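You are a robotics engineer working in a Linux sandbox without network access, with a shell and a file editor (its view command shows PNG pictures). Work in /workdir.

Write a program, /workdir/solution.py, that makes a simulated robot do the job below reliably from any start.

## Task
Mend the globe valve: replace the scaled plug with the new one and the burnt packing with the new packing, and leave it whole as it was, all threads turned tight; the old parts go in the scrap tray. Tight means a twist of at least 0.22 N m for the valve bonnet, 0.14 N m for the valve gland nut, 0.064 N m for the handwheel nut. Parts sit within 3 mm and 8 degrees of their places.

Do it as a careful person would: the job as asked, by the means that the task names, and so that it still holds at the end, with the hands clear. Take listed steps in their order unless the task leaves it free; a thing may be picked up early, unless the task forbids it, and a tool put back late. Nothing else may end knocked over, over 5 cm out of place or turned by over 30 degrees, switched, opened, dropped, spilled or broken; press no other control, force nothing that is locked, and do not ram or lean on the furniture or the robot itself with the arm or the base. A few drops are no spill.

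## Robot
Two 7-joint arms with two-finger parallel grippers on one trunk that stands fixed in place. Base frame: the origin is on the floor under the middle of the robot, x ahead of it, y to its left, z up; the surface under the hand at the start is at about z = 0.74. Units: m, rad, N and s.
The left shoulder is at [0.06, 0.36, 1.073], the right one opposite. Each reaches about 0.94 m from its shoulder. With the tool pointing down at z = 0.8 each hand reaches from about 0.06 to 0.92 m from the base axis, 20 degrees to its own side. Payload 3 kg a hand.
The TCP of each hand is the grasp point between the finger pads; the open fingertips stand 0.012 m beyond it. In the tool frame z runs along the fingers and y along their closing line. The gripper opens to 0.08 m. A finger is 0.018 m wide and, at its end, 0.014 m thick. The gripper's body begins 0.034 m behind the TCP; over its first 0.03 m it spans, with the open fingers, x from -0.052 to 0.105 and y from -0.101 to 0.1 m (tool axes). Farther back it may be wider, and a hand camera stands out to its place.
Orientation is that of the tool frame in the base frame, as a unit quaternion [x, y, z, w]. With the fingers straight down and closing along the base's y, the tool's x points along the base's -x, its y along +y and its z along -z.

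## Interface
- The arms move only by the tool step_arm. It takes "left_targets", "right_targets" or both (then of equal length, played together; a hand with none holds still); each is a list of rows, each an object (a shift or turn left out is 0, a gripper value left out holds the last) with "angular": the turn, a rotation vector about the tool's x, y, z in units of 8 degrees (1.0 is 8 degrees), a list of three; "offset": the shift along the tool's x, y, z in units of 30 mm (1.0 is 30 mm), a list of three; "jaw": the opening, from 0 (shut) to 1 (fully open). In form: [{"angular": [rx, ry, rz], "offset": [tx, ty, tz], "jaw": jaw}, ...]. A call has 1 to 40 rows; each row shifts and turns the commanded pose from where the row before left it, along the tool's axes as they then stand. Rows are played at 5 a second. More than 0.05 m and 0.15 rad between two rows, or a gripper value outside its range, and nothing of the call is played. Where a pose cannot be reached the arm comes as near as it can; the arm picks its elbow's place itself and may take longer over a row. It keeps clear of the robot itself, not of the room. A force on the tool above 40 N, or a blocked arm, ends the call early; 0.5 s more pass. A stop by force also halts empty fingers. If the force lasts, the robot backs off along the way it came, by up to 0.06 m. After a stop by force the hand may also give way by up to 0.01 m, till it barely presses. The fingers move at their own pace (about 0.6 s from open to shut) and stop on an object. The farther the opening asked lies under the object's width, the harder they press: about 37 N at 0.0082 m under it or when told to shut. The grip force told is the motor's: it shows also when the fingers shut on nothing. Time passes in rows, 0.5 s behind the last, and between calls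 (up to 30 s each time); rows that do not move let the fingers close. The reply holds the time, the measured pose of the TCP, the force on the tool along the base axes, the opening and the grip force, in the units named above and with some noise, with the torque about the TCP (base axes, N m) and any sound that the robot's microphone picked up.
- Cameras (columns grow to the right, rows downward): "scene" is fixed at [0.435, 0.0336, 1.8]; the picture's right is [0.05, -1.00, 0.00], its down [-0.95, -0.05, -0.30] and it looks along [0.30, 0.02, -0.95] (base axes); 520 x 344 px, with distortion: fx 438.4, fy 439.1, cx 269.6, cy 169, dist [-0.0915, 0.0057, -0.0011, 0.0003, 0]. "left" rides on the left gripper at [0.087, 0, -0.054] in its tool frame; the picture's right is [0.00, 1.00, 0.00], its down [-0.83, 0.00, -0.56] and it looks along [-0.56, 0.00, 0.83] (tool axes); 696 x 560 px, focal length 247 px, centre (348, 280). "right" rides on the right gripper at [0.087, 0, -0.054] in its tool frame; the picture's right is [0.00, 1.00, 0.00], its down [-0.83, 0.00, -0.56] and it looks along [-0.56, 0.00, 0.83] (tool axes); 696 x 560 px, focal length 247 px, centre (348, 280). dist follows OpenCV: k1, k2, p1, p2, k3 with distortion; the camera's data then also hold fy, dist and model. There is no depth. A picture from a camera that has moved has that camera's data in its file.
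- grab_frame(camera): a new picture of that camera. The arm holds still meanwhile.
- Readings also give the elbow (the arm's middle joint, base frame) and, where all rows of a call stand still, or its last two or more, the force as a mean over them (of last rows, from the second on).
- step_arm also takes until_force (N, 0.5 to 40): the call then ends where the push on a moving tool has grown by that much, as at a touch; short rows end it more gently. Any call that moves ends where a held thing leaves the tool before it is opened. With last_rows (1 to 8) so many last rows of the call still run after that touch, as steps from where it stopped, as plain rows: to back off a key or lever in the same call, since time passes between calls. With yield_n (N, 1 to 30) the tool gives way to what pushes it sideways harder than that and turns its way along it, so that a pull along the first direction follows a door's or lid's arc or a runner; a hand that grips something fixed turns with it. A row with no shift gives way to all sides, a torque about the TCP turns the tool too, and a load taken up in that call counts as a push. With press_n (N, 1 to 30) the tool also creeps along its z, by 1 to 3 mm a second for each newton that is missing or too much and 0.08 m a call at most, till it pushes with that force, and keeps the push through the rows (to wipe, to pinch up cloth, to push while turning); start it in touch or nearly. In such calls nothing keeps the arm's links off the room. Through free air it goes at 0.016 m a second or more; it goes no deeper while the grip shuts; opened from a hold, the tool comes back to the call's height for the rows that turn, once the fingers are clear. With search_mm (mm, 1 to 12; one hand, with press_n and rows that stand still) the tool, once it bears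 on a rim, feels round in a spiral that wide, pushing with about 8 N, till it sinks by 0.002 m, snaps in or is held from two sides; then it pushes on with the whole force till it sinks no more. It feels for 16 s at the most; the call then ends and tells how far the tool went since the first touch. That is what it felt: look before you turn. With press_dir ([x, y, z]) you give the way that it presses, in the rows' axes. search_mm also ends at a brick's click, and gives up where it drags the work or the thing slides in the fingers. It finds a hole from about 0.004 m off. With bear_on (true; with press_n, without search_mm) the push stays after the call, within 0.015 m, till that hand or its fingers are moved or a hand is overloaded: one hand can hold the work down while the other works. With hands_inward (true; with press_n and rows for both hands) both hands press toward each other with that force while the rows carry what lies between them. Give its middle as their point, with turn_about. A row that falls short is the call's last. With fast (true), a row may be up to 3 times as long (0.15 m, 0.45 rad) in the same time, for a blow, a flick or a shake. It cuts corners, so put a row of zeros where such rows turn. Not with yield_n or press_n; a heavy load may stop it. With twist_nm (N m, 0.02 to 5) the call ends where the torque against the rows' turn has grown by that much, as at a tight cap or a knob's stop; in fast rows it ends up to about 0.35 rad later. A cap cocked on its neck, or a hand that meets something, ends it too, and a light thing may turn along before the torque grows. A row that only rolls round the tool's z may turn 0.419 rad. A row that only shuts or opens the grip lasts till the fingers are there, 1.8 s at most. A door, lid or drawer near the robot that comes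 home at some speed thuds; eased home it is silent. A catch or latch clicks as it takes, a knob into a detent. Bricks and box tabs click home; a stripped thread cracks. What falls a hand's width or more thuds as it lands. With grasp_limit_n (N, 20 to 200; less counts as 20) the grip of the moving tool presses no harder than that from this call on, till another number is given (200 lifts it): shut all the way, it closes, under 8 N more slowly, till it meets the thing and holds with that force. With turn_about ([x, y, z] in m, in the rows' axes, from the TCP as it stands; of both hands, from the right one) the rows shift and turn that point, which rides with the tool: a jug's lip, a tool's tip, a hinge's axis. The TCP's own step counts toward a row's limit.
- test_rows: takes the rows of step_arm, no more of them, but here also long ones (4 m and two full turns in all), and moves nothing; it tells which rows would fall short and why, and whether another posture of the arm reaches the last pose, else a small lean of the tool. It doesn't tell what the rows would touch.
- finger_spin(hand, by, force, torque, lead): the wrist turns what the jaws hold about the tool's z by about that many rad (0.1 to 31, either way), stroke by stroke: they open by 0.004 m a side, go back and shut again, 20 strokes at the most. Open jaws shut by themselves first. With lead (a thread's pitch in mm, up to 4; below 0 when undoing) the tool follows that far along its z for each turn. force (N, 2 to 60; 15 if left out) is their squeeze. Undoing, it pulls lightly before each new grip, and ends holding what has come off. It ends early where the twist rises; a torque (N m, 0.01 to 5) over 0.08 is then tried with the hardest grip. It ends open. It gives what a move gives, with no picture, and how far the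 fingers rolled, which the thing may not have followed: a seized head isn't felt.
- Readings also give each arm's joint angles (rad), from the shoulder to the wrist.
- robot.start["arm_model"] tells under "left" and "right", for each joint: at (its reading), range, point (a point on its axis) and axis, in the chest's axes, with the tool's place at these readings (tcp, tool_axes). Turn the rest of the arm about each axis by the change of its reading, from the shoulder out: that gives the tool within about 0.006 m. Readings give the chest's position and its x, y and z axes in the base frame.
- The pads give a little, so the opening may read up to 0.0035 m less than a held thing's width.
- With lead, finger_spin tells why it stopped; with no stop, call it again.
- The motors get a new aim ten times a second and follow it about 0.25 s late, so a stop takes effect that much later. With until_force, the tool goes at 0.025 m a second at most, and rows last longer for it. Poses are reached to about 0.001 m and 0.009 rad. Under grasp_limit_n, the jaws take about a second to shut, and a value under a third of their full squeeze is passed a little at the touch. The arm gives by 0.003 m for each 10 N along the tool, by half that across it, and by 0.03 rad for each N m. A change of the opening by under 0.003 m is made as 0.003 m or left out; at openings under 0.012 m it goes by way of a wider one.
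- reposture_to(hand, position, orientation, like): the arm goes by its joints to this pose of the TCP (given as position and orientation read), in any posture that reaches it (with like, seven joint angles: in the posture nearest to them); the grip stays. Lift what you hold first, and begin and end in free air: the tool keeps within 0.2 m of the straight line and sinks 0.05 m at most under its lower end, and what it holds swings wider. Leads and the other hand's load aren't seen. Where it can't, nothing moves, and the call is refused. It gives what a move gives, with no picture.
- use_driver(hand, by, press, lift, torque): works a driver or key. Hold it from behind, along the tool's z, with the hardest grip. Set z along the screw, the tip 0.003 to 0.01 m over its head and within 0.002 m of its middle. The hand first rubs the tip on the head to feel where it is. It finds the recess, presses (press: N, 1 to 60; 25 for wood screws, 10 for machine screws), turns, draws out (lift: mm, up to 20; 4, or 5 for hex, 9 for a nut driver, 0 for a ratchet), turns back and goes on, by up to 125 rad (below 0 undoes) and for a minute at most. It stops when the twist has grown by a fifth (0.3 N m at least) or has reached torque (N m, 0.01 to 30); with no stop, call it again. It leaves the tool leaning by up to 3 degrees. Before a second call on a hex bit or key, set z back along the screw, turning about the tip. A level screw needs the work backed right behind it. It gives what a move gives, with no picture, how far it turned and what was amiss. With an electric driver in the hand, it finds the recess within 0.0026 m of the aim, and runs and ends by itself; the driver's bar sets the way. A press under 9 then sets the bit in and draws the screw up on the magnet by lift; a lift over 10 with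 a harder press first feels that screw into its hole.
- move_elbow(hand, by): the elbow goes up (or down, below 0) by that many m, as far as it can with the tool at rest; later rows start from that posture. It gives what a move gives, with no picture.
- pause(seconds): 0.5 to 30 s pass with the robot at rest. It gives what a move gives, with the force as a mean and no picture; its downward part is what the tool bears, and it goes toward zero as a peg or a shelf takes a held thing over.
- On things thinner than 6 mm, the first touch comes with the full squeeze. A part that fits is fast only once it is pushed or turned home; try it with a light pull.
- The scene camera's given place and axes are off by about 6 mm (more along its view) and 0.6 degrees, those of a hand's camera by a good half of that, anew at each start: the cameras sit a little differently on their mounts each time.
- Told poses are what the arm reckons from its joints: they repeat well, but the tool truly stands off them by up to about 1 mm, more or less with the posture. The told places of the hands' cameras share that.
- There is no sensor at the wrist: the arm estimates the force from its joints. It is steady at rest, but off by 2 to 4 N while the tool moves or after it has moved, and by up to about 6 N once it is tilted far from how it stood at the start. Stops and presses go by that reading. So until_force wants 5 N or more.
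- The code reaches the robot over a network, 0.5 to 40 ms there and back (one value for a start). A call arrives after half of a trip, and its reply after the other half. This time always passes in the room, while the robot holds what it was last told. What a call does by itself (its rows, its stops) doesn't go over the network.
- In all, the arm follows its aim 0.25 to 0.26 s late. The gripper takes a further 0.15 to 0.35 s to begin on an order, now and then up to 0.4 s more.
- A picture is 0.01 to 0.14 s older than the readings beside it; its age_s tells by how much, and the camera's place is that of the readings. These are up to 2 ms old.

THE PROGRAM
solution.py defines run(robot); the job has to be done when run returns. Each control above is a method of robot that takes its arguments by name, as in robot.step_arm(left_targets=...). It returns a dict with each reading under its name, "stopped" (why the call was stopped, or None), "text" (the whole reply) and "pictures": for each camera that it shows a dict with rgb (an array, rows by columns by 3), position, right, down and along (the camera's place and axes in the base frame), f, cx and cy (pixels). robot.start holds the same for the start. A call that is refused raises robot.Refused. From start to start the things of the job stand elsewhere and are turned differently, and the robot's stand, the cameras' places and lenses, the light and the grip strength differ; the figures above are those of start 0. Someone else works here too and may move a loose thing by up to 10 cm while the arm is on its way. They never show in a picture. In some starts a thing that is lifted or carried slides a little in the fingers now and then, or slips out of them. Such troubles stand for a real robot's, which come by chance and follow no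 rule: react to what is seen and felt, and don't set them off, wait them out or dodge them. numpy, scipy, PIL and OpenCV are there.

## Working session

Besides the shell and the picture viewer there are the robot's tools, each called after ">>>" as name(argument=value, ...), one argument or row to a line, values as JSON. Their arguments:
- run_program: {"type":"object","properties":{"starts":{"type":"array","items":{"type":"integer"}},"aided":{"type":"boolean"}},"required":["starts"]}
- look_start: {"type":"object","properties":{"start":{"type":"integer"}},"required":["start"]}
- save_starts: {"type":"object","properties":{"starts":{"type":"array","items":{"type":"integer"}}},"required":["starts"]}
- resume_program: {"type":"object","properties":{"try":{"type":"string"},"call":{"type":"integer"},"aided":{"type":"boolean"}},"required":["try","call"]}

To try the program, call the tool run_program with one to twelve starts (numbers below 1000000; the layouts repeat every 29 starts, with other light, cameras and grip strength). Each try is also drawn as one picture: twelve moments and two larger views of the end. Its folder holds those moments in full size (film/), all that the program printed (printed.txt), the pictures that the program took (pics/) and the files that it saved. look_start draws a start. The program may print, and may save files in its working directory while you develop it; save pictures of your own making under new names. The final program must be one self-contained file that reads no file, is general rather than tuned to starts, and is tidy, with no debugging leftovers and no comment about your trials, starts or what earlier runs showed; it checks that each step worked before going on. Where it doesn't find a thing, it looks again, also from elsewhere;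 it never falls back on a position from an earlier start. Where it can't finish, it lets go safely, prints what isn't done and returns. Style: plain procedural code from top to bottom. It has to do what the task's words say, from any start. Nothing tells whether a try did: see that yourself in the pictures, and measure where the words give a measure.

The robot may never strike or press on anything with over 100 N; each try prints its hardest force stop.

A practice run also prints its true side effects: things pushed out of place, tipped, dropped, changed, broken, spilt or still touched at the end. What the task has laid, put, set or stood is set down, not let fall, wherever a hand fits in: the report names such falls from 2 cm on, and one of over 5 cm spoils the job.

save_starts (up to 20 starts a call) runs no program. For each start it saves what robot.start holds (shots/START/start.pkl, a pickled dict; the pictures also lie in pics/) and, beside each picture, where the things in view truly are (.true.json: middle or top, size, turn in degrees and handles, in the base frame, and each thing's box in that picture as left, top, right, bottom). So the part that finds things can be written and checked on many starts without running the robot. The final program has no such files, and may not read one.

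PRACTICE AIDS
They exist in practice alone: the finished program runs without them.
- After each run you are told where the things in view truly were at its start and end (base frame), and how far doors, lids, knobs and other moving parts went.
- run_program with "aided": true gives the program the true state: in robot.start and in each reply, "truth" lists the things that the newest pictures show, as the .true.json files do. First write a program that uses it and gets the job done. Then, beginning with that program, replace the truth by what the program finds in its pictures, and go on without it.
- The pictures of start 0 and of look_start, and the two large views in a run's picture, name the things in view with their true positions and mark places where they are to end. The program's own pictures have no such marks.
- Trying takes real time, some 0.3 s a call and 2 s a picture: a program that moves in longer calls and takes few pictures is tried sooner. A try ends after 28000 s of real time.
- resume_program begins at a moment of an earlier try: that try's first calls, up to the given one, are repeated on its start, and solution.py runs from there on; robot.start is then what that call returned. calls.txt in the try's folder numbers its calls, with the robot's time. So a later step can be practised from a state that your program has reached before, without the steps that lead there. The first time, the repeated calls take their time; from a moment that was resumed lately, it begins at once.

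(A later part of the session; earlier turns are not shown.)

```bash
cd /workdir; cat src/d_find.py; cat src/z_dev.py
```

```text
# ---------------------------------------------------------------- finding things

def sections_of(heights):
    """The half sections of some parts that stand on one axis at these heights, in metres."""
    return [np.array(SECTIONS[name]) / 1000 + [0, z] for name, z in heights.items()]


def shape(name, bonnet_at=0.0):
    """The sections of a part that is off the valve; the spindle keeps its bonnet."""
    return sections_of({name: 0.0, 'bonnet': bonnet_at} if name == 'spindle' else {name: 0.0})


def underside(name, axis):
    """How far a part reaches below its foot when its axis points this way."""
    radius, z = np.vstack(shape(name)).T
    return (radius * np.hypot(axis[0], axis[1]) - z * axis[2]).max()


def middle_of(name, foot, axes):
    return foot + axes[:, 2] * PARTS[name]['tall'] / 2


def level_map(middle, reach):
    """A square of points, level with and round a point, as rows along x and columns along y."""
    steps = np.arange(-reach, reach, MAP_CELL)
    return middle + np.dstack(np.meshgrid(steps, steps, [0.0], indexing='ij'))


def candidates(views, colour, middle, reach, size):
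    """Places level with a point where the views agree on a patch of a colour, the likeliest first."""
    points, total, weight = level_map(middle, reach), 0, 0
    for view in views:
        pixels = project(view, points)
        seen = sample(view['clear'], pixels) * (0.2 / np.linalg.norm(points - view['eye'], axis=2)) ** 2
        busy = cv2.GaussianBlur(np.linalg.norm(view['grain'], axis=2), (0, 0), 2) if size < 0.01 else 1
        alike = np.dstack([likeness(view['hues'], colour, shade) * busy for shade in SHADES])
        total, weight = total + seen[..., None] * sample(alike, pixels), weight + seen[..., None]
    near, round_about = (cv2.GaussianBlur(total / (weight + 0.1), (0, 0), k * size / MAP_CELL) for k in (1, 3))
    worth = (near - 1.5 * round_about).max(2)
    peaks = (worth == cv2.dilate(worth, np.ones((13, 13)))) & (worth > 0.01)
    return points[peaks][np.argsort(-worth[peaks])]


def best_views(views, point, count):
    """The views that show a point from nearest and are least hidden round it."""
    def worth(view):
        clear = sample(view['clear'], project(view, point + grid(0.015, 0.005)))
        return clear.mean() / np.linalg.norm(view['eye'] - point)
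    return sorted(views, key=worth)[-count:]


def scan(views, outlines, shifts):
    """The best match over some shifts, and that shift; each view has its own outline."""
    scores = [match(view, outline, shifts) for view, outline in zip(views, outlines)]
    scores = (np.mean(scores, 0) + np.max(scores, 0)) / 2
    return scores.max(), shifts[scores.argmax()]


def fit_rigid(views, outline, middle, shifts, yaws):
    """The match, place and yaw of an outline of straight edges."""
    best = (-1, middle, 0.0)
    for yaw in yaws:
        score, shift = scan(views, [outline @ spin(yaw).T + middle] * len(views), shifts)
        best = max(best, (score, middle + shift, yaw), key=lambda fit: fit[0])
    return best


def rectangle(x, y, z, spacing=0.003):
    return dashes([(-x, -y, z), (x, -y, z), (x, y, z), (-x, y, z), (-x, -y, z)], spacing)


def find_tray(views, middle, reach):
    rim = rectangle(*(TRAY_SIZE / 2 - 0.001), 0.021, 0.005)
    shifts, yaws = grid(0.024, 0.002), np.radians(np.arange(0, 180, 3))
    fits = [fit_rigid(best_views(views, point, 2), rim, point - UP * 0.01, shifts, yaws)
            for point in candidates(views, 'yellow', middle + UP * 0.01, reach, 0.03)[:3]]
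    score, middle, yaw = max(fits, key=lambda fit: fit[0], default=(0, None, None))
    if score > 0.3:
        scene['tray'] = middle, yaw
    return score > 0.3


def in_tray(point):
    middle, yaw = scene['tray']
    return (np.abs((point - middle) @ spin(yaw))[:2] < TRAY_SIZE / 2).all()


def find_leaflet(views):
    half = LEAFLET_WIDTH / 2
    corners = [(0.06, -half, 0.15), (0, -half, 0.001), (0, half, 0.001), (0.06, half, 0.15)]
    ahead, yaws = box_points((0.06, 0.35), (0, 0), (0, 0), 0.001), np.radians(np.arange(-25, 25, 0.5))
    score, middle, yaw = fit_rigid(views, dashes(corners[1:3], 0.006), scene['valve'], ahead, yaws)
    aside = np.outer(np.arange(-0.2, 0.2, 0.002), heading(yaw + np.pi / 2))
    if score > 0.3:
        scene['leaflet'] = fit_rigid(views, dashes(corners, 0.006), middle, aside, [yaw])[1:]


def map_table(views):
    """Notes for each place on the table how far it is from anything that is not bare table."""
    points = level_map(scene['valve'], 0.6)
    bare = np.max([sample(likeness(view['hues'], 'table') * view['clear'], project(view, points))
                   for view in views], 0)
    bare = cv2.medianBlur((bare > 0.25).astype(np.uint8), 11)
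    scene['bare'] = points[0, 0], MAP_CELL * cv2.distanceTransform(bare, cv2.DIST_L2, 5)


def fit_valve(views, foot, shifts):
    """The best match and shift of the valve as it is built up now, or with a lost part still on it; and the outline."""
    fits = []
    for extra in [{}] + [standing(name, rest_height(name)) for name in lost if name in PARTS]:
        sections = sections_of({'body': 0.0, **fitted, **extra})
        outlines = [turned_outline(sections, view['eye'] - foot) + foot for view in views]
        fits.append((*scan(views, [outline[::2] for outline in outlines], shifts), outlines[0]))
    return max(fits, key=lambda fit: fit[0])


def find_valve(views, middle, reach):
    """Looks for the valve, built up as far as it now is, within a reach of a point."""
    fits = [(0, middle)]
    for point in candidates(views, 'copper', middle + UP * 0.06, reach, 0.015)[:3]:
        foot = point - UP * 0.06
        score, shift, _ = fit_valve(views, foot, grid(0.04, 0.0012))
        fits.append((score, foot + shift))
    score, foot = max(fits, key=lambda fit: fit[0])
    if score > 0.3:
        scene['valve'] = foot
        see_valve_yaw(views)
    return score > 0.3


def see_valve_yaw(views):
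    clamps = np.vstack([rectangle(0.026, 0.0058, 0.065) + [0, y, 0] for y in (-0.0438, 0.0438)])
    outline = np.vstack([clamps, rectangle(0.044, 0.0695, 0.018)])
    score, _, yaw = fit_rigid(views, outline, scene['valve'], grid(0.002, 0.001), np.radians(np.arange(-90, 90)))
    if score > 0.3:
        scene['valve yaw'] = yaw


def see_valve(hand):
    """Returns a view of the valve, and finds its axis afresh unless a lost part may be hiding it."""
    view, foot = look(hand), scene['valve']
    score, shift, outline = fit_valve([view], foot, grid(0.008, 0.0007))
    if score < 0.3:
        if not find_valve([view], foot, 0.16):
            lost['valve'] = foot
        raise Setback('the valve is not where it was')
    if all('plug' in name for name in lost.keys() & PARTS.keys()):
        shift = settle(view, lambda trial: outline + trial, shift, np.array([0.003, 0.003, 0.0001]))
        scene['valve'] = foot + shift * [1, 1, 0]
    return view


def silhouette(view, sections, foot, axes):
    """The pixels that a turned shape covers."""
    covered = np.zeros(view['clear'].shape, np.uint8)
    for section in sections:
        rims = [project(view, ring(radius, z, 0.004)[:, 0] @ axes.T + foot) for radius, z in section]
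        for pair in zip(rims, rims[1:]):
            cv2.fillConvexPoly(covered, hull(np.vstack(pair)), 1)
    return covered


def unexplained(view, name):
    """A view without the things that might be mistaken for a part."""
    view, valve = {**view, 'clear': view['clear'].copy()}, scene['valve']
    solids = [(shape(other), part['foot'], part['axes']) for other, part in loose.items() if other != name]
    for solid in [(sections_of({'body': 0.0, **fitted}), valve, np.eye(3)), *solids]:
        view['clear'] *= 1 - silhouette(view, *solid)
    for side in (-1, 1):
        clamp = box_points((-0.032, 0.032), (0.038 * side, 0.05 * side), (0.06, 0.071))
        blank_out(view, valve + clamp @ spin(scene['valve yaw']).T)
    if 'leaflet' in scene:
        middle, yaw = scene['leaflet']
        wedge = box_points((0, 0.16), (-LEAFLET_WIDTH / 2 - 0.01, LEAFLET_WIDTH / 2 + 0.01), (0, 0.1), 0.02)
        blank_out(view, middle + wedge[wedge[:, 0] >= 0.4 * wedge[:, 2]] @ spin(yaw).T)
    return view


def tint(view, name, foot, axes):
    """How well a loose part's colour fills its silhouette and ends there, from 0 to 1. Steel is like the table."""
    inside, colour = silhouette(view, shape(name), foot, axes), PARTS[name]['colour']
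    outside = cv2.dilate(inside, np.ones((11, 11))) - cv2.dilate(inside, np.ones((5, 5)))
    regions = [view['hues'][region * view['clear'] > 0] for region in (inside, outside)]
    within, beyond = (np.array([likeness(hues, colour, shade).sum() / max(len(hues), 9) for shade in SHADES])
                      for hues in regions)
    return np.clip((within - beyond * (colour != 'steel')).max() / COLOURS[colour][2], 0, 1)


def height_on_valve(view, name):
    """The height at which the view shows a part on the valve, or None. The spindle is known by its bonnet."""
    valve, rest, fits = scene['valve'], rest_height(name), [(0.3, None)]
    shown = 'bonnet' if name == 'spindle' else name
    others = sections_of({'body': 0.0, **fitted})
    for z in np.arange(rest - 0.003, min(rest + 0.05, SPINDLE_TIP + 0.004), 0.0005):
        outline = turned_outline(sections_of({shown: standing(name, z)[shown]}), view['eye'] - valve)
        outline = unhidden(others, outline, view['eye'] - valve)
        if len(outline):
            within = sample(view['hues'], project(view, valve + outline.mean(1) * [0.85, 0.85, 1]))
            coloured = min(max(likeness(within, PARTS[shown]['colour'], shade).mean() for shade in SHADES) / 0.25, 1)
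            across = np.outer(np.linspace(-0.001, 0.001, 5), view['axes'][:, 0])
            fits.append((scan([view], [outline + valve], across)[0] * coloured, z))
    return max(fits, key=lambda fit: fit[0])[1]


def resting(name, point, tilt, toward):
    """Foot and axes of a part that rests over a point of a floor, with its axis tilted toward a heading."""
    axes = spin(toward) @ Rotation.from_rotvec([0, tilt, 0]).as_matrix()
    return point - axes[:, 2] * [1, 1, 0] * PARTS[name]['tall'] / 2 + UP * underside(name, axes[:, 2]), axes


def part_outline(view, name, foot, axes):
    """The outline of a loose part in its own frame."""
    return turned_outline(shape(name), (view['eye'] - foot) @ axes)


def stances(name):
    """The tilts and headings in which a part may come to rest."""
    headings = np.arange(0, np.pi if name in REVERSIBLE else TURN, np.pi / 12)
    tilts = np.radians([80, 98] if 'plug' in name else [] if name in ('wheel', 'washer') else [90])
    flipped = [(np.pi, 0.0)] if name in ('wheel', 'gland') else []
    return [(0.0, 0.0)] + flipped + [(tilt, toward) for tilt in tilts for toward in headings]


def fit_loose(views, name, point, reach):
    """Fits of a part in each stance round a point, the best first: score, the point under it, tilt and heading."""
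    point, fits = np.array([*point[:2], floor_under(point, 0.0) + 0.0045]), []
    shifts = grid(reach, 1.7 * np.linalg.norm(views[-1]['eye'] - point) / views[-1]['focal'])
    shifts = np.vstack([shifts - UP * 0.0045, shifts + UP * 0.0045])
    for tilt, toward in stances(name):
        foot, axes = resting(name, point, tilt, toward)
        outlines = [part_outline(view, name, foot, axes)[::2] @ axes.T + foot for view in views]
        score, shift = scan(views, outlines, shifts)
        score *= max(tint(view, name, foot + shift, axes) for view in views)
        fits.append((score, point + shift, tilt, toward))
        if fits[0][0] > 0.68:
            break
    return sorted(fits, key=lambda fit: -fit[0])


def floor_under(point, z):
    """The height of what a part rests on that is seen over a point at about a height."""
    if in_tray(point):
        return FLOORS['tray']
    if (np.abs((point - scene['valve']) @ spin(scene['valve yaw']))[:2] < BASE_SIZE / 2).all():
        return FLOORS['base']
    return FLOORS['board' if z > TABLE + 0.006 and clutter_gap(point[None])[0] < 0.01 else 'table']


def refine(view, name, fit):
    """Makes a fit exact and puts it on a floor."""
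    _, point, tilt, toward = fit
    outline = part_outline(view, name, *resting(name, point, tilt, toward))

    def placed(values):
        foot, axes = resting(name, values[:3], *values[3:])
        return outline @ axes.T + foot
    lying = 0 < tilt < np.pi
    play = [0.15 if lying and PARTS[name]['tall'] > 0.04 else 0.0001, 0.15 if lying else 0.0001]
    values = settle(view, placed, [*point, tilt, toward], np.array([0.01, 0.01, 0.01, *play]))
    floor = floor_under(values[:3], values[2])
    values[:3] += (values[:3] - view['eye']) * (floor - values[2]) / (values[2] - view['eye'][2])
    values = settle(view, placed, values, np.array([0.01, 0.01, 0.0001, *play]))
    score = match(view, placed(values), np.zeros((1, 3)))[0] * tint(view, name, *resting(name, values[:3], *values[3:]))
    return score, np.array([*values[:2], floor]), *values[3:]


def likely_places(views, name, middle, reach, count):
    """For each patch of a part's colour its fits there, the best patch first."""
    level = np.array([*middle[:2], TABLE + 0.003 + min(PARTS[name]['tall'] / 2, 0.015)])
    points = candidates(views, PARTS[name]['colour'], level, reach, min(PARTS[name]['wide'] / 3, 0.009))
    points = [point for point in points[:60] if gap(point[None] + UP * 0.014, name)[0] > 0.002
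              and min(distance(hand, point) for hand in SIDE) < 0.95]
    places = [fit_loose(best_views(views, point, 2), name, point, 0.01 + PARTS[name]['tall'] / 6)
              for point in points[:count]]
    return sorted(places, key=lambda fits: -fits[0][0])


def see_loose(view, name, near):
    """Finds a loose part exactly in a close view, at or about a point. Its score, or zero if it is not there."""
    view = unexplained(view, name)
    fits = [refine(view, name, fit) for fit in fit_loose([view], name, near, 0.014)[:4]]
    if max(fit[0] for fit in fits) < 0.65:
        fits += [refine(view, name, fit) for some in likely_places([view], name, near, 0.13, 4)[:2] for fit in some[:4]]
    score, point, tilt, toward = max(fits, key=lambda fit: fit[0] + 0.03 * (fit[2] < 0.1))
    if score < PARTS[name]['least']:
        return 0.0
    foot, axes = resting(name, point, tilt, toward)
    if name == 'wheel':
        axes = spin(spoke_yaw(view, foot + axes[:, 2] * 0.005) - toward) @ axes
    forget(name)
    loose[name] = {'foot': foot, 'axes': axes, 'floor': point[2]}
    return score


def spoke_yaw(view, middle):
    """The yaw of the handwheel's four spokes."""
    angles = np.radians(np.arange(360))
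    rays = np.column_stack([np.cos(angles), np.sin(angles), 0 * angles])
    points = middle + UP * 0.0015 + rays * np.linspace(0.016, 0.019, 4)[:, None, None]
    red = likeness(sample(view['hues'], project(view, points)), 'red').mean(0)
    return np.angle(red @ np.exp(4j * angles)) / 4


def see_held(hand, view):
    """Corrects how the held part sits in the fingers, if the view shows that it has slid or swung between the pads."""
    grip, (point, axes) = held[hand], tool(hand)
    name, pivot = grip['name'], np.array([0, 0, 0.005])
    outline = turned_outline(shape(name, -BONNET_HANG), ((view['eye'] - point) @ axes - grip['foot']) @ grip['axes'])
    slides, fits = box_points((-0.008, 0.008), (0, 0), (-0.003, 0.02), 0.0005), []
    for angle in np.radians(np.arange(-24, 25, 3)):
        turn = Rotation.from_rotvec([0, angle, 0]).as_matrix()
        foot, inside = pivot + turn @ (grip['foot'] - pivot), turn @ grip['axes']
        scores = match(view, (outline @ inside.T + foot) @ axes.T + point, slides @ axes.T)
        scores -= 0.2 * (np.abs(slides[:, 0]) > 0.0002) + 0.12 * (angle != 0) + 8 * np.abs(slides[:, 2])
        fits.append((scores.max(), foot + slides[scores.argmax()], inside))
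    score, foot, inside = max(fits, key=lambda fit: fit[0])
    if score > 0.25:
        grip.update(foot=foot, axes=inside)


# ---- development hooks
import builtins, pickle, time, json, os, traceback, functools
np.set_printoptions(precision=4, suppress=True, linewidth=220)
LOG = open('log.txt', 'a')
def log(*a): builtins.print(*a, file=LOG, flush=True)
def print(*a): log('!!', *a)
KNOWN, COUNT, DEPTH, LAST = {}, [0], [0], {}
CFG = json.load(open('/workdir/dev/cfg.json'))
NAMES = {'nut': 'handwheel nut', 'wheel': 'red handwheel', 'gland': 'valve gland nut', 'follower': 'gland follower', 'old packing': 'burnt packing', 'washer': 'wheel washer',
         'new packing': 'new packing', 'bonnet': 'valve bonnet', 'spindle': 'valve spindle', 'old plug': 'scaled plug', 'new plug': 'new plug'}
_call = call
def call(control, **a):
    if COUNT[0] == 0:
        for t in link['robot'].start.get('truth', []): KNOWN[t['name']] = t
    try: r = _call(control, **a)
    except Setback as e: log('   refused', e); raise
    COUNT[0] += 1
    for t in r.get('truth', []): KNOWN[t['name']] = t
    ind = ' ' * DEPTH[0]
    if control == 'test_rows':
        if 'fall short' in r['text']: log(ind, f'#{COUNT[0]} test', r['text'][:150])
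        return r
    if control == 'pause': return r
    h = a.get('hand') or a.get('camera') or ('left' if 'left_targets' in a else 'right')
    if control == 'grab_frame':
        pic = r['pictures'][h]; n = f'p{COUNT[0]:04d}'
        cv2.imwrite(n + '.png', pic['rgb'][..., ::-1])
        st = {k: v for k, v in link['readings'].items() if k not in ('pictures', 'text', 'arm_model', 'truth')}
        tag = ' '.join(f.name for f in traceback.extract_stack()[-12:-1] if f.name not in ('g', 'persist', 'run', 'look'))
        pickle.dump(dict(pic={k: v for k, v in pic.items() if k != 'rgb'}, state=st, hand=h, tag=tag, known=dict(KNOWN), held=held, loose=loose, fitted=fitted, lost=lost, settled=True,
                         holding=link['holding'], shoulder=link['shoulder'], cameras=cameras, scene={k: v for k, v in scene.items() if k != 'bare'}), open(n + '.pkl', 'wb'))
        log(ind, f'#{COUNT[0]} pic {h}')
        return r
    p, R = tool(h)
    o = {k: v for k, v in a.items() if 'targets' not in k and k not in ('hand', 'fast', 'position', 'orientation', 'like')}
    rows = a.get(h + '_targets', []); q = r[h + '_joint angles']
    log(ind, f"#{COUNT[0]} [{r['time']:.0f}] {h[0]} {control[:4]} n={len(rows)} {o or ''} p={p} yaw={np.degrees(aim[h][3]):.0f} t={np.degrees(np.hypot(*aim[h][4:])):.0f} d={((p-aim[h][:3])*1000).round(1)} F={r[h+'_contact_force']} Mz={r[h+'_moment'][2]} w={r[h+'_opening']} q3={q[2]:.1f} q7={q[6]:.1f}")
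    for l in r['text'].split('\n'):
        if not l.startswith(('time', 'left_', 'right_', 'chest', 'left joints', 'right joints', 'stops so far')): log(ind, '     |', l.replace("the force on the tool changed by as much as was asked; the commanded pose now lies on the row's line, as far along as the tool got", 'touch'))
    return r
def traced(f):
    @functools.wraps(f)
    def g(*a, **k):
        log(' ' * DEPTH[0] + '>', f.__name__, *[x for x in a if isinstance(x, (str, float, int))], f"t={link['readings']['time']:.0f}")
        DEPTH[0] += 1
        try: return f(*a, **k)
        except Setback as e: log(' ' * DEPTH[0] + '< Setback', f.__name__, e); raise
        finally: DEPTH[0] -= 1
    return g
for _n in 'survey hold_wheel release_wheel unscrew unscrew_bonnet unscrew_from_above lift_off draw_off set_down fetch pick_up lower_onto screw_down tighten square_spindle search search_table search_on_valve make_safe'.split():
    globals()[_n] = traced(globals()[_n])
def watch(name, report):
    f = globals()[name]
    def g(*a, **k):
        r = f(*a, **k)
        try: report(r, *a, **k)
        except Exception as e: log('   (report)', name, repr(e))
        return r
    globals()[name] = g
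def mm(v): return (1000 * np.array(v)).round(1)
def off(name, foot, axes):
    t = KNOWN.get(NAMES[name])
    return '-' if not t else f"err={mm(middle_of(name, foot, axes) - t['centre'])} tilt={np.degrees(np.arccos(np.clip(axes[2, 2], -1, 1))):.0f}/{t['tilt']}"
watch('refine', lambda r, v, n, *a: LAST.setdefault('loose', []).append(round(float(r[0]), 2)))
watch('fit_valve', lambda r, *a: LAST.update(valve=r[0]))
watch('fit_rigid', lambda r, *a: LAST.update(rigid=r[0]))
watch('see_loose', lambda r, v, n, near: log('@L', n, bool(r), sorted(LAST.pop('loose', []))[-2:], *((off(n, loose[n]['foot'], loose[n]['axes']), loose[n]['floor']) if r else ())))
watch('likely_places', lambda r, v, n, *a: len(v) > 1 and (LAST.pop('loose', 0), log('@P', n, [(round(float(f[0]), 2), *f[1][:2].round(3).tolist(), int(np.degrees(f[2]))) for f, *_ in r[:4]])))
watch('see_valve', lambda r, h: log('@V', round(LAST['valve'], 2), scene['valve'][:2], mm(scene['valve'] - KNOWN['globe valve body']['centre'])[:2] if KNOWN else ''))
watch('see_valve_yaw', lambda r, v: log('@Y', round(LAST['rigid'], 2), round(np.degrees(scene['valve yaw'])), KNOWN.get('globe valve body', {}).get('yaw', -90) + 90))
watch('find_tray', lambda r, *a: log('@T', r, scene['tray'], KNOWN.get('scrap tray', {}).get('centre')))
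watch('find_leaflet', lambda r, *a: log('@F', round(LAST['rigid'], 2), scene.get('leaflet'), KNOWN.get('globe valve leaflet', {}).get('centre')))
watch('height_on_valve', lambda r, v, n: log('@H', n, r and mm(r - rest_height(n)), LAST.get('height'), KNOWN and r and mm(r + TABLE - KNOWN[NAMES[n]]['foot_top_z'][0])))
watch('see_held', lambda r, h, v: log('@G', held[h]['name'], mm(held[h]['foot']), round(np.degrees(standing_tilt(held[h]['axes'][:, 2])), 1), off(held[h]['name'], held_foot(h), tool(h)[1] @ held[h]['axes'])))
_see_held = see_held
def see_held(h, v):
    log('@g', held[h]['name'], mm(held[h]['foot']), off(held[h]['name'], held_foot(h), tool(h)[1] @ held[h]['axes'])); _see_held(h, v)
_persist = persist
STEP = [0]
STORES = ('aim', 'command', 'held', 'loose', 'lost', 'fitted', 'scene', 'cameras', 'KNOWN')
def persist(task, step, *a):
    STEP[0] += 1
    res = CFG.get('resume')
    if res:
        k = CFG['step']
        if STEP[0] < k: return
        if STEP[0] == k:
            st = pickle.load(open(f'/workdir/runs/{res}/state{k}.pkl', 'rb'))
            for n in STORES: globals()[n].clear(); globals()[n].update(st[n])
            link.update(st['link']); COUNT[0] = st['count']
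    if STEP[0] > CFG.get('last', 99) or STEP[0] in CFG.get('skip', []): return
    st = {n: globals()[n] for n in STORES}
    st.update(link={k: v for k, v in link.items() if k not in ('robot', 'readings')}, count=COUNT[0])
    pickle.dump(st, open(f'state{STEP[0]}.pkl', 'wb'))
    log(f"=== step {STEP[0]} {task} call={COUNT[0]} t={link['readings']['time']:.0f}")
    return _persist(task, step, *a)
if CFG.get('extra'): exec(open('/workdir/dev/' + CFG['extra']).read())
_run = run
def run(robot):
    if 'arm_model' not in robot.start:
        s0 = pickle.load(open('/workdir/shots/0/start.pkl', 'rb'))
        robot.start['arm_model'] = s0['arm_model']
    try: _run(robot)
    except Exception: log('Error', traceback.format_exc()); builtins.print(traceback.format_exc()[-150:])
    for n, t in KNOWN.items():
        if 'centre' in t: log('END', n, t['centre'], t.get('yaw'), t.get('tilt'))
```

```bash
cd /workdir; ls runs | tail -14; sed -n 60,125p runs/037_start18/log.txt | cut -c1-210; echo ......; sed -n 735,800p runs/037_start18/log.txt | cut -c1-210
```

```text
036_start8
036_start9
037_start0
037_start10
037_start11
037_start12
037_start13
037_start14
037_start15
037_start16
037_start17
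037_start18
037_start21
037_start5
  #72 [75] r step n=6  p=[ 0.7855 -0.0682  0.9518] yaw=-65 t=0 d=[ 0.3 -0.7 -0.2] F=[0.2, -0.3, -0.3] Mz=-0.08 w=0.0299 q3=-0.1 q7=1.5
  #73 [76] r step n=1  p=[ 0.7846 -0.0703  0.9356] yaw=-65 t=0 d=[ 0.1 -0.1  0.1] F=[1.0, -2.6, 1.0] Mz=0.02 w=0.0299 q3=-0.1 q7=1.5
  #74 [77] r step n=3 {'until_force': 8} p=[ 0.7849 -0.0704  0.9226] yaw=-65 t=0 d=[ 0.4 -0.2 -0.9] F=[-0.1, -2.0, -0.1] Mz=-0.01 w=0.0299 q3=-0.1 q7=1.5
 > unscrew right nut -1.1311385751720286 3.705601424827972 t=77
   #75 [78] r step n=1  p=[ 0.7845 -0.0704  0.9236] yaw=-65 t=0 d=[-0.  -0.2  0.1] F=[0.0, -2.0, 0.4] Mz=-0.05 w=0.017 q3=-0.1 q7=1.5
   #76 [84] r step n=25  p=[ 0.7845 -0.0703  0.9241] yaw=212 t=0 d=[-0.  -0.1 -0. ] F=[0.5, 0.4, -1.6] Mz=0.02 w=0.017 q3=0.6 q7=-3.1
   #77 [88] r step n=14  p=[ 0.785  -0.0702  0.9239] yaw=-65 t=0 d=[ 0.5  0.  -0.2] F=[0.7, -1.0, 0.2] Mz=0.01 w=0.0168 q3=-0.1 q7=1.5
   #78 [91] r step n=13  p=[ 0.7847 -0.0701  0.9245] yaw=212 t=0 d=[ 0.2  0.1 -0.2] F=[0.9, -0.5, 0.5] Mz=0.01 w=0.0168 q3=0.6 q7=-3.1
   #79 [95] r step n=14  p=[ 0.7848 -0.0704  0.925 ] yaw=-65 t=0 d=[ 0.3 -0.2  0.3] F=[0.5, -0.2, 1.6] Mz=-0.05 w=0.0161 q3=-0.1 q7=1.5
   #80 [98] r step n=13  p=[ 0.7848 -0.0704  0.9255] yaw=212 t=0 d=[ 0.3 -0.2  0.2] F=[-0.8, 0.1, 3.0] Mz=-0.01 w=0.0161 q3=0.6 q7=-3.1
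   #81 [102] r step n=14  p=[ 0.7849 -0.0699  0.9254] yaw=-65 t=0 d=[0.4 0.3 0.1] F=[0.3, -1.0, 2.9] Mz=-0.03 w=0.0161 q3=-0.1 q7=1.5
   #82 [105] r step n=13  p=[ 0.7853 -0.0701  0.926 ] yaw=212 t=0 d=[0.8 0.1 0. ] F=[0.0, -0.5, 0.7] Mz=-0.02 w=0.0161 q3=0.6 q7=-3.1
   #83 [109] r step n=14  p=[ 0.785  -0.0704  0.9257] yaw=-65 t=0 d=[ 0.5 -0.2 -0.3] F=[-0.6, -0.7, -0.6] Mz=-0.07 w=0.0161 q3=-0.1 q7=1.5
   #84 [112] r step n=13  p=[ 0.7844 -0.0701  0.9264] yaw=212 t=0 d=[-0.1  0.1 -0.2] F=[-0.6, -0.1, -0.2] Mz=0.0 w=0.0161 q3=0.6 q7=-3.1
   #85 [116] r step n=14  p=[ 0.7848 -0.07    0.926 ] yaw=-65 t=0 d=[ 0.3  0.2 -0.6] F=[-0.1, -0.3, -1.6] Mz=-0.01 w=0.0161 q3=-0.1 q7=1.5
   #86 [119] r step n=13  p=[ 0.7849 -0.0699  0.9266] yaw=212 t=0 d=[ 0.4  0.3 -0.6] F=[-0.3, -0.9, -0.2] Mz=0.0 w=0.0161 q3=0.6 q7=-3.1
   #87 [123] r step n=14  p=[ 0.7849 -0.0702  0.9267] yaw=-65 t=0 d=[ 0.4  0.  -0.5] F=[1.3, -2.0, -1.7] Mz=-0.07 w=0.0161 q3=-0.1 q7=1.5
   #88 [126] r step n=13  p=[ 0.7845 -0.0703  0.927 ] yaw=212 t=0 d=[-0.  -0.1 -0.8] F=[-1.0, -0.2, -1.8] Mz=-0.04 w=0.0161 q3=0.6 q7=-3.1
   #89 [128] r step n=4  p=[ 0.7846 -0.0706  0.9288] yaw=212 t=0 d=[ 0.1 -0.4 -3.5] F=[-0.4, 0.1, -11.3] Mz=-0.01 w=0.0161 q3=0.6 q7=-3.1
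   #90 [129] r step n=1  p=[ 0.785  -0.0701  0.927 ] yaw=212 t=0 d=[ 0.5  0.1 -0.8] F=[-2.0, -0.1, -4.0] Mz=0.04 w=0.0161 q3=0.6 q7=-3.1
   #91 [134] r step n=14  p=[ 0.785  -0.0703  0.9269] yaw=-65 t=0 d=[ 0.5 -0.1 -0.9] F=[1.4, -1.8, -1.1] Mz=0.02 w=0.0161 q3=-0.1 q7=1.5
   #92 [137] r step n=13  p=[ 0.7846 -0.0701  0.9277] yaw=212 t=0 d=[ 0.1  0.1 -0.6] F=[-0.1, -1.2, 0.3] Mz=-0.03 w=0.0161 q3=0.6 q7=-3.1
   #93 [139] r step n=4  p=[ 0.7847 -0.0696  0.9331] yaw=212 t=0 d=[0.2 0.6 0.3] F=[-0.8, -1.7, -1.5] Mz=0.0 w=0.0161 q3=0.6 q7=-3.1
  #94 [139] r step n=1  p=[ 0.7847 -0.0697  0.933 ] yaw=212 t=0 d=[0.2 0.5 0.2] F=[-0.6, -1.7, -1.7] Mz=0.0 w=0.0161 q3=0.6 q7=-3.1
 > draw_off right t=139
   #95 [141] r step n=1 {'until_force': 14} p=[ 0.7845 -0.0695  0.9372] yaw=212 t=0 d=[-0.   0.7 -0.6] F=[-0.9, -1.2, -0.7] Mz=0.07 w=0.0161 q3=0.6 q7=-3.1
> release_wheel t=141
  #96 [142] r step n=1  p=[ 0.7847 -0.0704  0.9694] yaw=212 t=0 d=[ 0.2 -0.2 -0.6] F=[-0.1, 0.1, -0.1] Mz=-0.07 w=0.0161 q3=0.6 q7=-3.1
  #98 [144] r step n=13  p=[ 0.6718 -0.2152  0.9699] yaw=0 t=0 d=[57.3 75.  -0.1] F=[-1.5, 0.2, -0.6] Mz=0.0 w=0.0 q3=0.3 q7=-0.9
       | heard: thud
       | stopped in row 9 (right hand): the held thing left the tool; the commanded pose is now the measured one
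 < Setback release_wheel the nut slipped in the fingers
!! Setback while trying to take off the handwheel nut: the nut slipped in the fingers.
> make_safe t=144
  #99 [145] r step n=1  p=[ 0.6722 -0.2153  0.9701] yaw=72 t=0 d=[ 0.4 -0.1  0.2] F=[-1.3, 0.0, -0.8] Mz=0.05 w=0.014 q3=0.3 q7=-0.9
 > release_wheel t=145
   #100 [146] r step n=2  p=[ 0.6716 -0.2156  1.0301] yaw=72 t=0 d=[-0.2 -0.4  0.1] F=[-0.2, -0.2, -4.0] Mz=-0.07 w=0.014 q3=0.4 q7=-0.9
   #102 [148] r step n=6  p=[ 0.4199 -0.3999  1.1023] yaw=0 t=0 d=[-0.2  0.1 -0.6] F=[0.3, 0.3, -1.6] Mz=-0.06 w=0.014 q3=0.2 q7=-0.2
   #103 [149] l step n=1  p=[ 0.7844 -0.0645  0.8983] yaw=-80 t=84 d=[-0.3  0.   0.3] F=[-3.0, 0.8, 0.0] Mz=0.31 w=0.08 q3=0.8 q7=-2.3
   #104 [150] l step n=2  p=[0.7723 0.004  0.928 ] yaw=-80 t=84 d=[-0.3 -0.4  0. ] F=[-2.8, 0.4, -0.4] Mz=0.16 w=0.08 q3=0.8 q7=-2.3
   #105 [151] l step n=1  p=[0.7722 0.0041 0.97  ] yaw=-80 t=84 d=[-0.4 -0.3  0. ] F=[-2.3, 0.6, -0.3] Mz=0.21 w=0.08 q3=0.8 q7=-2.3
   #106 [152] l step n=1  p=[0.7721 0.0047 1.0307] yaw=-80 t=84 d=[-0.5  0.3  0.7] F=[-3.4, 1.4, -0.7] Mz=0.26 w=0.08 q3=0.9 q7=-2.2
   #108 [154] l step n=9  p=[0.4198 0.4009 1.1025] yaw=0 t=0 d=[-0.3  0.9 -0.4] F=[0.8, -0.8, -1.0] Mz=-0.03 w=0.08 q3=0.6 q7=-0.5
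> search nut t=154
 > search_table nut t=154
   #110 [156] r step n=6  p=[ 0.652  -0.219   0.9696] yaw=13 t=0 d=[-0.3  0.8 -0.4] F=[-0.1, -1.8, 0.2] Mz=-0.13 w=0.08 q3=0.4 q7=0.1
   #111 [157] r step n=3  p=[ 0.6527 -0.2194  0.8208] yaw=13 t=0 d=[0.4 0.4 0.8] F=[-1.6, -1.2, 1.9] Mz=-0.03 w=0.08 q3=0.3 q7=0.2
   #113 pic right
@L nut False [0.05, 0.07]
   #114 [161] r step n=3  p=[ 0.652  -0.2198  0.9699] yaw=13 t=0 d=[-0.3  0.  -0.1] F=[-1.3, -0.1, -1.6] Mz=0.06 w=0.08 q3=0.4 q7=0.1
   #115 [161] r step n=1  p=[ 0.6523 -0.2209  1.0295] yaw=13 t=0 d=[-0.  -1.1 -0.5] F=[-0.5, -0.3, -0.6] Mz=0.07 w=0.08 q3=0.4 q7=0.1
   #117 [164] r step n=6  p=[ 0.4204 -0.4003  1.1026] yaw=0 t=0 d=[ 0.3 -0.3 -0.3] F=[0.6, 1.1, -1.3] Mz=0.0 w=0.08 q3=0.2 q7=-0.2
   #118 [165] l repo n=0  p=[0.4203 0.3999 1.1026] yaw=0 t=0 d=[ 0.2 -0.1 -0.3] F=[-0.5, -1.2, -0.3] Mz=0.0 w=0.08 q3=0.4 q7=-0.3
   #120 [167] l step n=5  p=[0.5842 0.2298 0.9896] yaw=0 t=0 d=[-0.3  0.  -0.4] F=[-1.0, -1.3, -1.4] Mz=0.04 w=0.08 q3=0.7 q7=0.3
   #122 pic left
   #124 [169] l step n=1  p=[0.5843 0.2299 1.049 ] yaw=0 t=0 d=[-0.2  0.1 -1. ] F=[0.1, -0.1, -0.7] Mz=-0.03 w=0.08 q3=0.7 q7=0.2
   #125 [171] l repo n=0  p=[0.5844 0.2299 1.0495] yaw=0 t=0 d=[-0.1  0.1 -0.5] F=[0.7, -1.1, -1.2] Mz=-0.03 w=0.08 q3=0.7 q7=0.2
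   #127 [172] l step n=4  p=[0.7656 0.2588 0.9907] yaw=0 t=0 d=[ 1.1 -1.   0.7] F=[-0.1, -1.1, -0.1] Mz=-0.03 w=0.08 q3=0.6 q7=0.3
   #129 pic left
   #131 [174] l step n=1  p=[0.7644 0.2596 1.0512] yaw=0 t=0 d=[-0.1 -0.2  1.2] F=[-0.5, -0.8, 0.1] Mz=-0.1 w=0.08 q3=0.6 q7=0.3
   #132 [176] l repo n=0  p=[0.7649 0.2597 1.0498] yaw=0 t=0 d=[ 0.4 -0.1 -0.2] F=[-0.1, -1.4, -1.3] Mz=0.06 w=0.08 q3=-0.1 q7=0.1
   #134 [178] l step n=4  p=[0.7354 0.0514 0.9894] yaw=0 t=0 d=[ 0.9  1.6 -0.6] F=[-0.7, -1.1, -0.3] Mz=-0.13 w=0.08 q3=0.0 q7=0.4
   #136 pic left
   #138 [182] l step n=4  p=[ 0.5361 -0.0199  0.9894] yaw=0 t=0 d=[ 1.6  0.3 -0.6] F=[-0.3, -0.7, -0.6] Mz=-0.04 w=0.08 q3=0.1 q7=0.7
   #140 pic left
   #141 [184] l step n=1  p=[ 0.5354 -0.0206  1.0289] yaw=0 t=0 d=[ 0.9 -0.4 -1.1] F=[-0.6, 0.0, -1.1] Mz=-0.06 w=0.08 q3=0.1 q7=0.7
......
@H washer -1.0 None -1.0
=== step 19 tighten the handwheel nut call=667 t=927
> fetch nut t=927
 > pick_up right nut 0.09351101878578982 0.4537856055185257 t=927
   #670 [929] r step n=2  p=[ 0.7839 -0.069   1.0501] yaw=22 t=0 d=[0.3 0.2 0.1] F=[0.2, -0.5, 0.2] Mz=0.06 w=0.0796 q3=-0.6 q7=-0.1
   #671 [930] r repo n=0  p=[ 0.7834 -0.0699  1.0495] yaw=22 t=0 d=[-0.2 -0.7 -0.5] F=[0.1, -0.9, -2.1] Mz=0.0 w=0.0796 q3=0.0 q7=0.0
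   #673 [932] r step n=4  p=[ 0.9051 -0.2418  0.9705] yaw=5 t=26 d=[0.9 0.8 0.5] F=[2.0, -1.4, 0.2] Mz=0.09 w=0.0299 q3=-0.1 q7=0.0
   #674 [934] r step n=3  p=[ 0.9054 -0.2415  0.8336] yaw=5 t=26 d=[1.2 1.1 0.6] F=[-0.7, -1.0, -0.3] Mz=0.02 w=0.0299 q3=-0.0 q7=0.0
   #676 pic right
@L nut True [0.71, 0.74] err=[-0.6  0.   0.8] tilt=90/90 0.74
  < Setback pick_up the nut has moved
 < Setback fetch the nut has moved
!! Setback while trying to tighten the handwheel nut: the nut has moved.
> make_safe t=935
  #677 [936] r step n=3  p=[ 0.9051 -0.2415  0.9709] yaw=5 t=26 d=[0.9 1.1 0.9] F=[-0.7, -1.7, -0.3] Mz=0.06 w=0.0299 q3=-0.1 q7=0.0
 > release_wheel t=936
> fetch nut t=936
 > pick_up right nut 3.615728573090068 -0.8377580409572782 t=936
   #680 [940] r step n=12  p=[ 0.9044 -0.2426  0.9707] yaw=207 t=48 d=[0.7 0.7 0.7] F=[-2.2, -2.2, 1.0] Mz=0.08 w=0.0299 q3=0.8 q7=-3.2
   #681 [941] r step n=3  p=[ 0.9046 -0.2428  0.806 ] yaw=207 t=48 d=[0.9 0.5 0.3] F=[-0.5, 0.9, 1.7] Mz=-0.12 w=0.0299 q3=0.7 q7=-3.2
   #683 pic right
@L nut True [0.64, 0.64] err=[-1.1 -0.8 -1.5] tilt=0/90 0.74
  < Setback pick_up the nut has moved
 < Setback fetch the nut has moved
!! Setback while trying to tighten the handwheel nut: the nut has moved.
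> make_safe t=942
  #684 [944] r step n=3  p=[ 0.9044 -0.2431  0.9705] yaw=207 t=48 d=[0.7 0.2 0.5] F=[-1.1, -2.4, 0.7] Mz=0.05 w=0.0299 q3=0.8 q7=-3.2
 > release_wheel t=944
> fetch nut t=944
 > pick_up right nut -0.1241201760402667 0.4537856055185257 t=944
   #687 [947] r step n=13  p=[ 0.9048 -0.2418  0.9703] yaw=-7 t=26 d=[0.6 0.8 0.3] F=[-2.4, -1.9, -0.2] Mz=0.07 w=0.0299 q3=-0.1 q7=0.3
   #688 [949] r step n=3  p=[ 0.9046 -0.2421  0.8333] yaw=-7 t=26 d=[0.4 0.5 0.3] F=[0.4, -0.4, 1.7] Mz=0.05 w=0.0299 q3=-0.1 q7=0.3
   #690 pic right
@L nut True [0.65, 0.73] err=[-0.7  0.4  0.8] tilt=90/90 0.74
  < Setback pick_up the nut has moved
 < Setback fetch the nut has moved
!! Setback while trying to tighten the handwheel nut: the nut has moved.
> make_safe t=950
  #691 [951] r step n=3  p=[ 0.9046 -0.2421  0.9704] yaw=-7 t=26 d=[0.4 0.5 0.4] F=[0.4, -1.8, -0.2] Mz=0.04 w=0.0299 q3=-0.1 q7=0.3
 > release_wheel t=951
> fetch nut t=951
 < Setback fetch there is no way to take hold of the nut
!! Setback while trying to tighten the handwheel nut: there is no way to take hold of the nut.
> make_safe t=951
 > release_wheel t=951
> search nut t=951
 > search_table nut t=951
   #693 [953] r step n=3  p=[ 0.8024 -0.2536  0.9711] yaw=8 t=0 d=[-0.2  0.4  1.1] F=[0.3, -1.2, -0.1] Mz=0.06 w=0.0796 q3=-0.1 q7=-0.0
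   #694 [954] r step n=3  p=[ 0.8029 -0.2533  0.8202] yaw=8 t=0 d=[0.3 0.7 0.2] F=[0.4, -1.2, 0.4] Mz=0.04 w=0.0796 q3=-0.1 q7=-0.0
   #696 pic right
@L nut True [0.65, 0.7] err=[-0.9 -0.6  0.8] tilt=90/90 0.74
> fetch nut t=955
 > pick_up right nut 0.07917216811351024 0.4537856055185257 t=955
   #698 [957] r step n=3  p=[ 0.8024 -0.2533  0.9697] yaw=8 t=0 d=[-0.2  0.7 -0.3] F=[0.6, -1.5, -2.3] Mz=0.02 w=0.0796 q3=-0.1 q7=-0.0
   #700 [959] r step n=3  p=[ 0.9041 -0.242   0.971 ] yaw=5 t=26 d=[-0.2  0.7  1. ] F=[-1.9, -0.6, 1.4] Mz=-0.14 w=0.0299 q3=-0.1 q7=0.0
   #701 [960] r step n=3  p=[ 0.9049 -0.2428  0.8328] yaw=5 t=26 d=[ 0.6 -0.1 -0.2] F=[-0.2, -0.8, -0.6] Mz=0.06 w=0.0299 q3=-0.1 q7=0.1
   #703 pic right
@L nut True [0.73, 0.76] err=[-0.3  0.1  0.8] tilt=90/90 0.74
  < Setback pick_up the nut has moved
 < Setback fetch the nut has moved
!! Setback while trying to tighten the handwheel nut: the nut has moved.
> make_safe t=961
  #704 [963] r step n=3  p=[ 0.9047 -0.2422  0.9699] yaw=5 t=26 d=[ 0.4  0.5 -0.1] F=[-1.2, -0.9, 1.4] Mz=0.0 w=0.0299 q3=-0.1 q7=0.1
 > release_wheel t=963
> fetch nut t=963
 < Setback fetch there is no way to take hold of the nut
```

```bash
cd /workdir; grep -n -i "force\|blocked" runs/037_start11/log.txt | grep -v "until_force\|'force'" | cut -c1-240 | head; grep -n '!!' runs/037_start11/log.txt; cat runs/037_start11/printed.txt | tail; grep -n "40" runs/037_start11/calls.txt | grep -i "stop\|force" | head
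```

```text
632:        | stopped in row 12 (right hand): the force on the tool passed its limit at 40 N (the readings are from after the stop); the commanded pose is now the measured one
761:!! The valve is mended.
```

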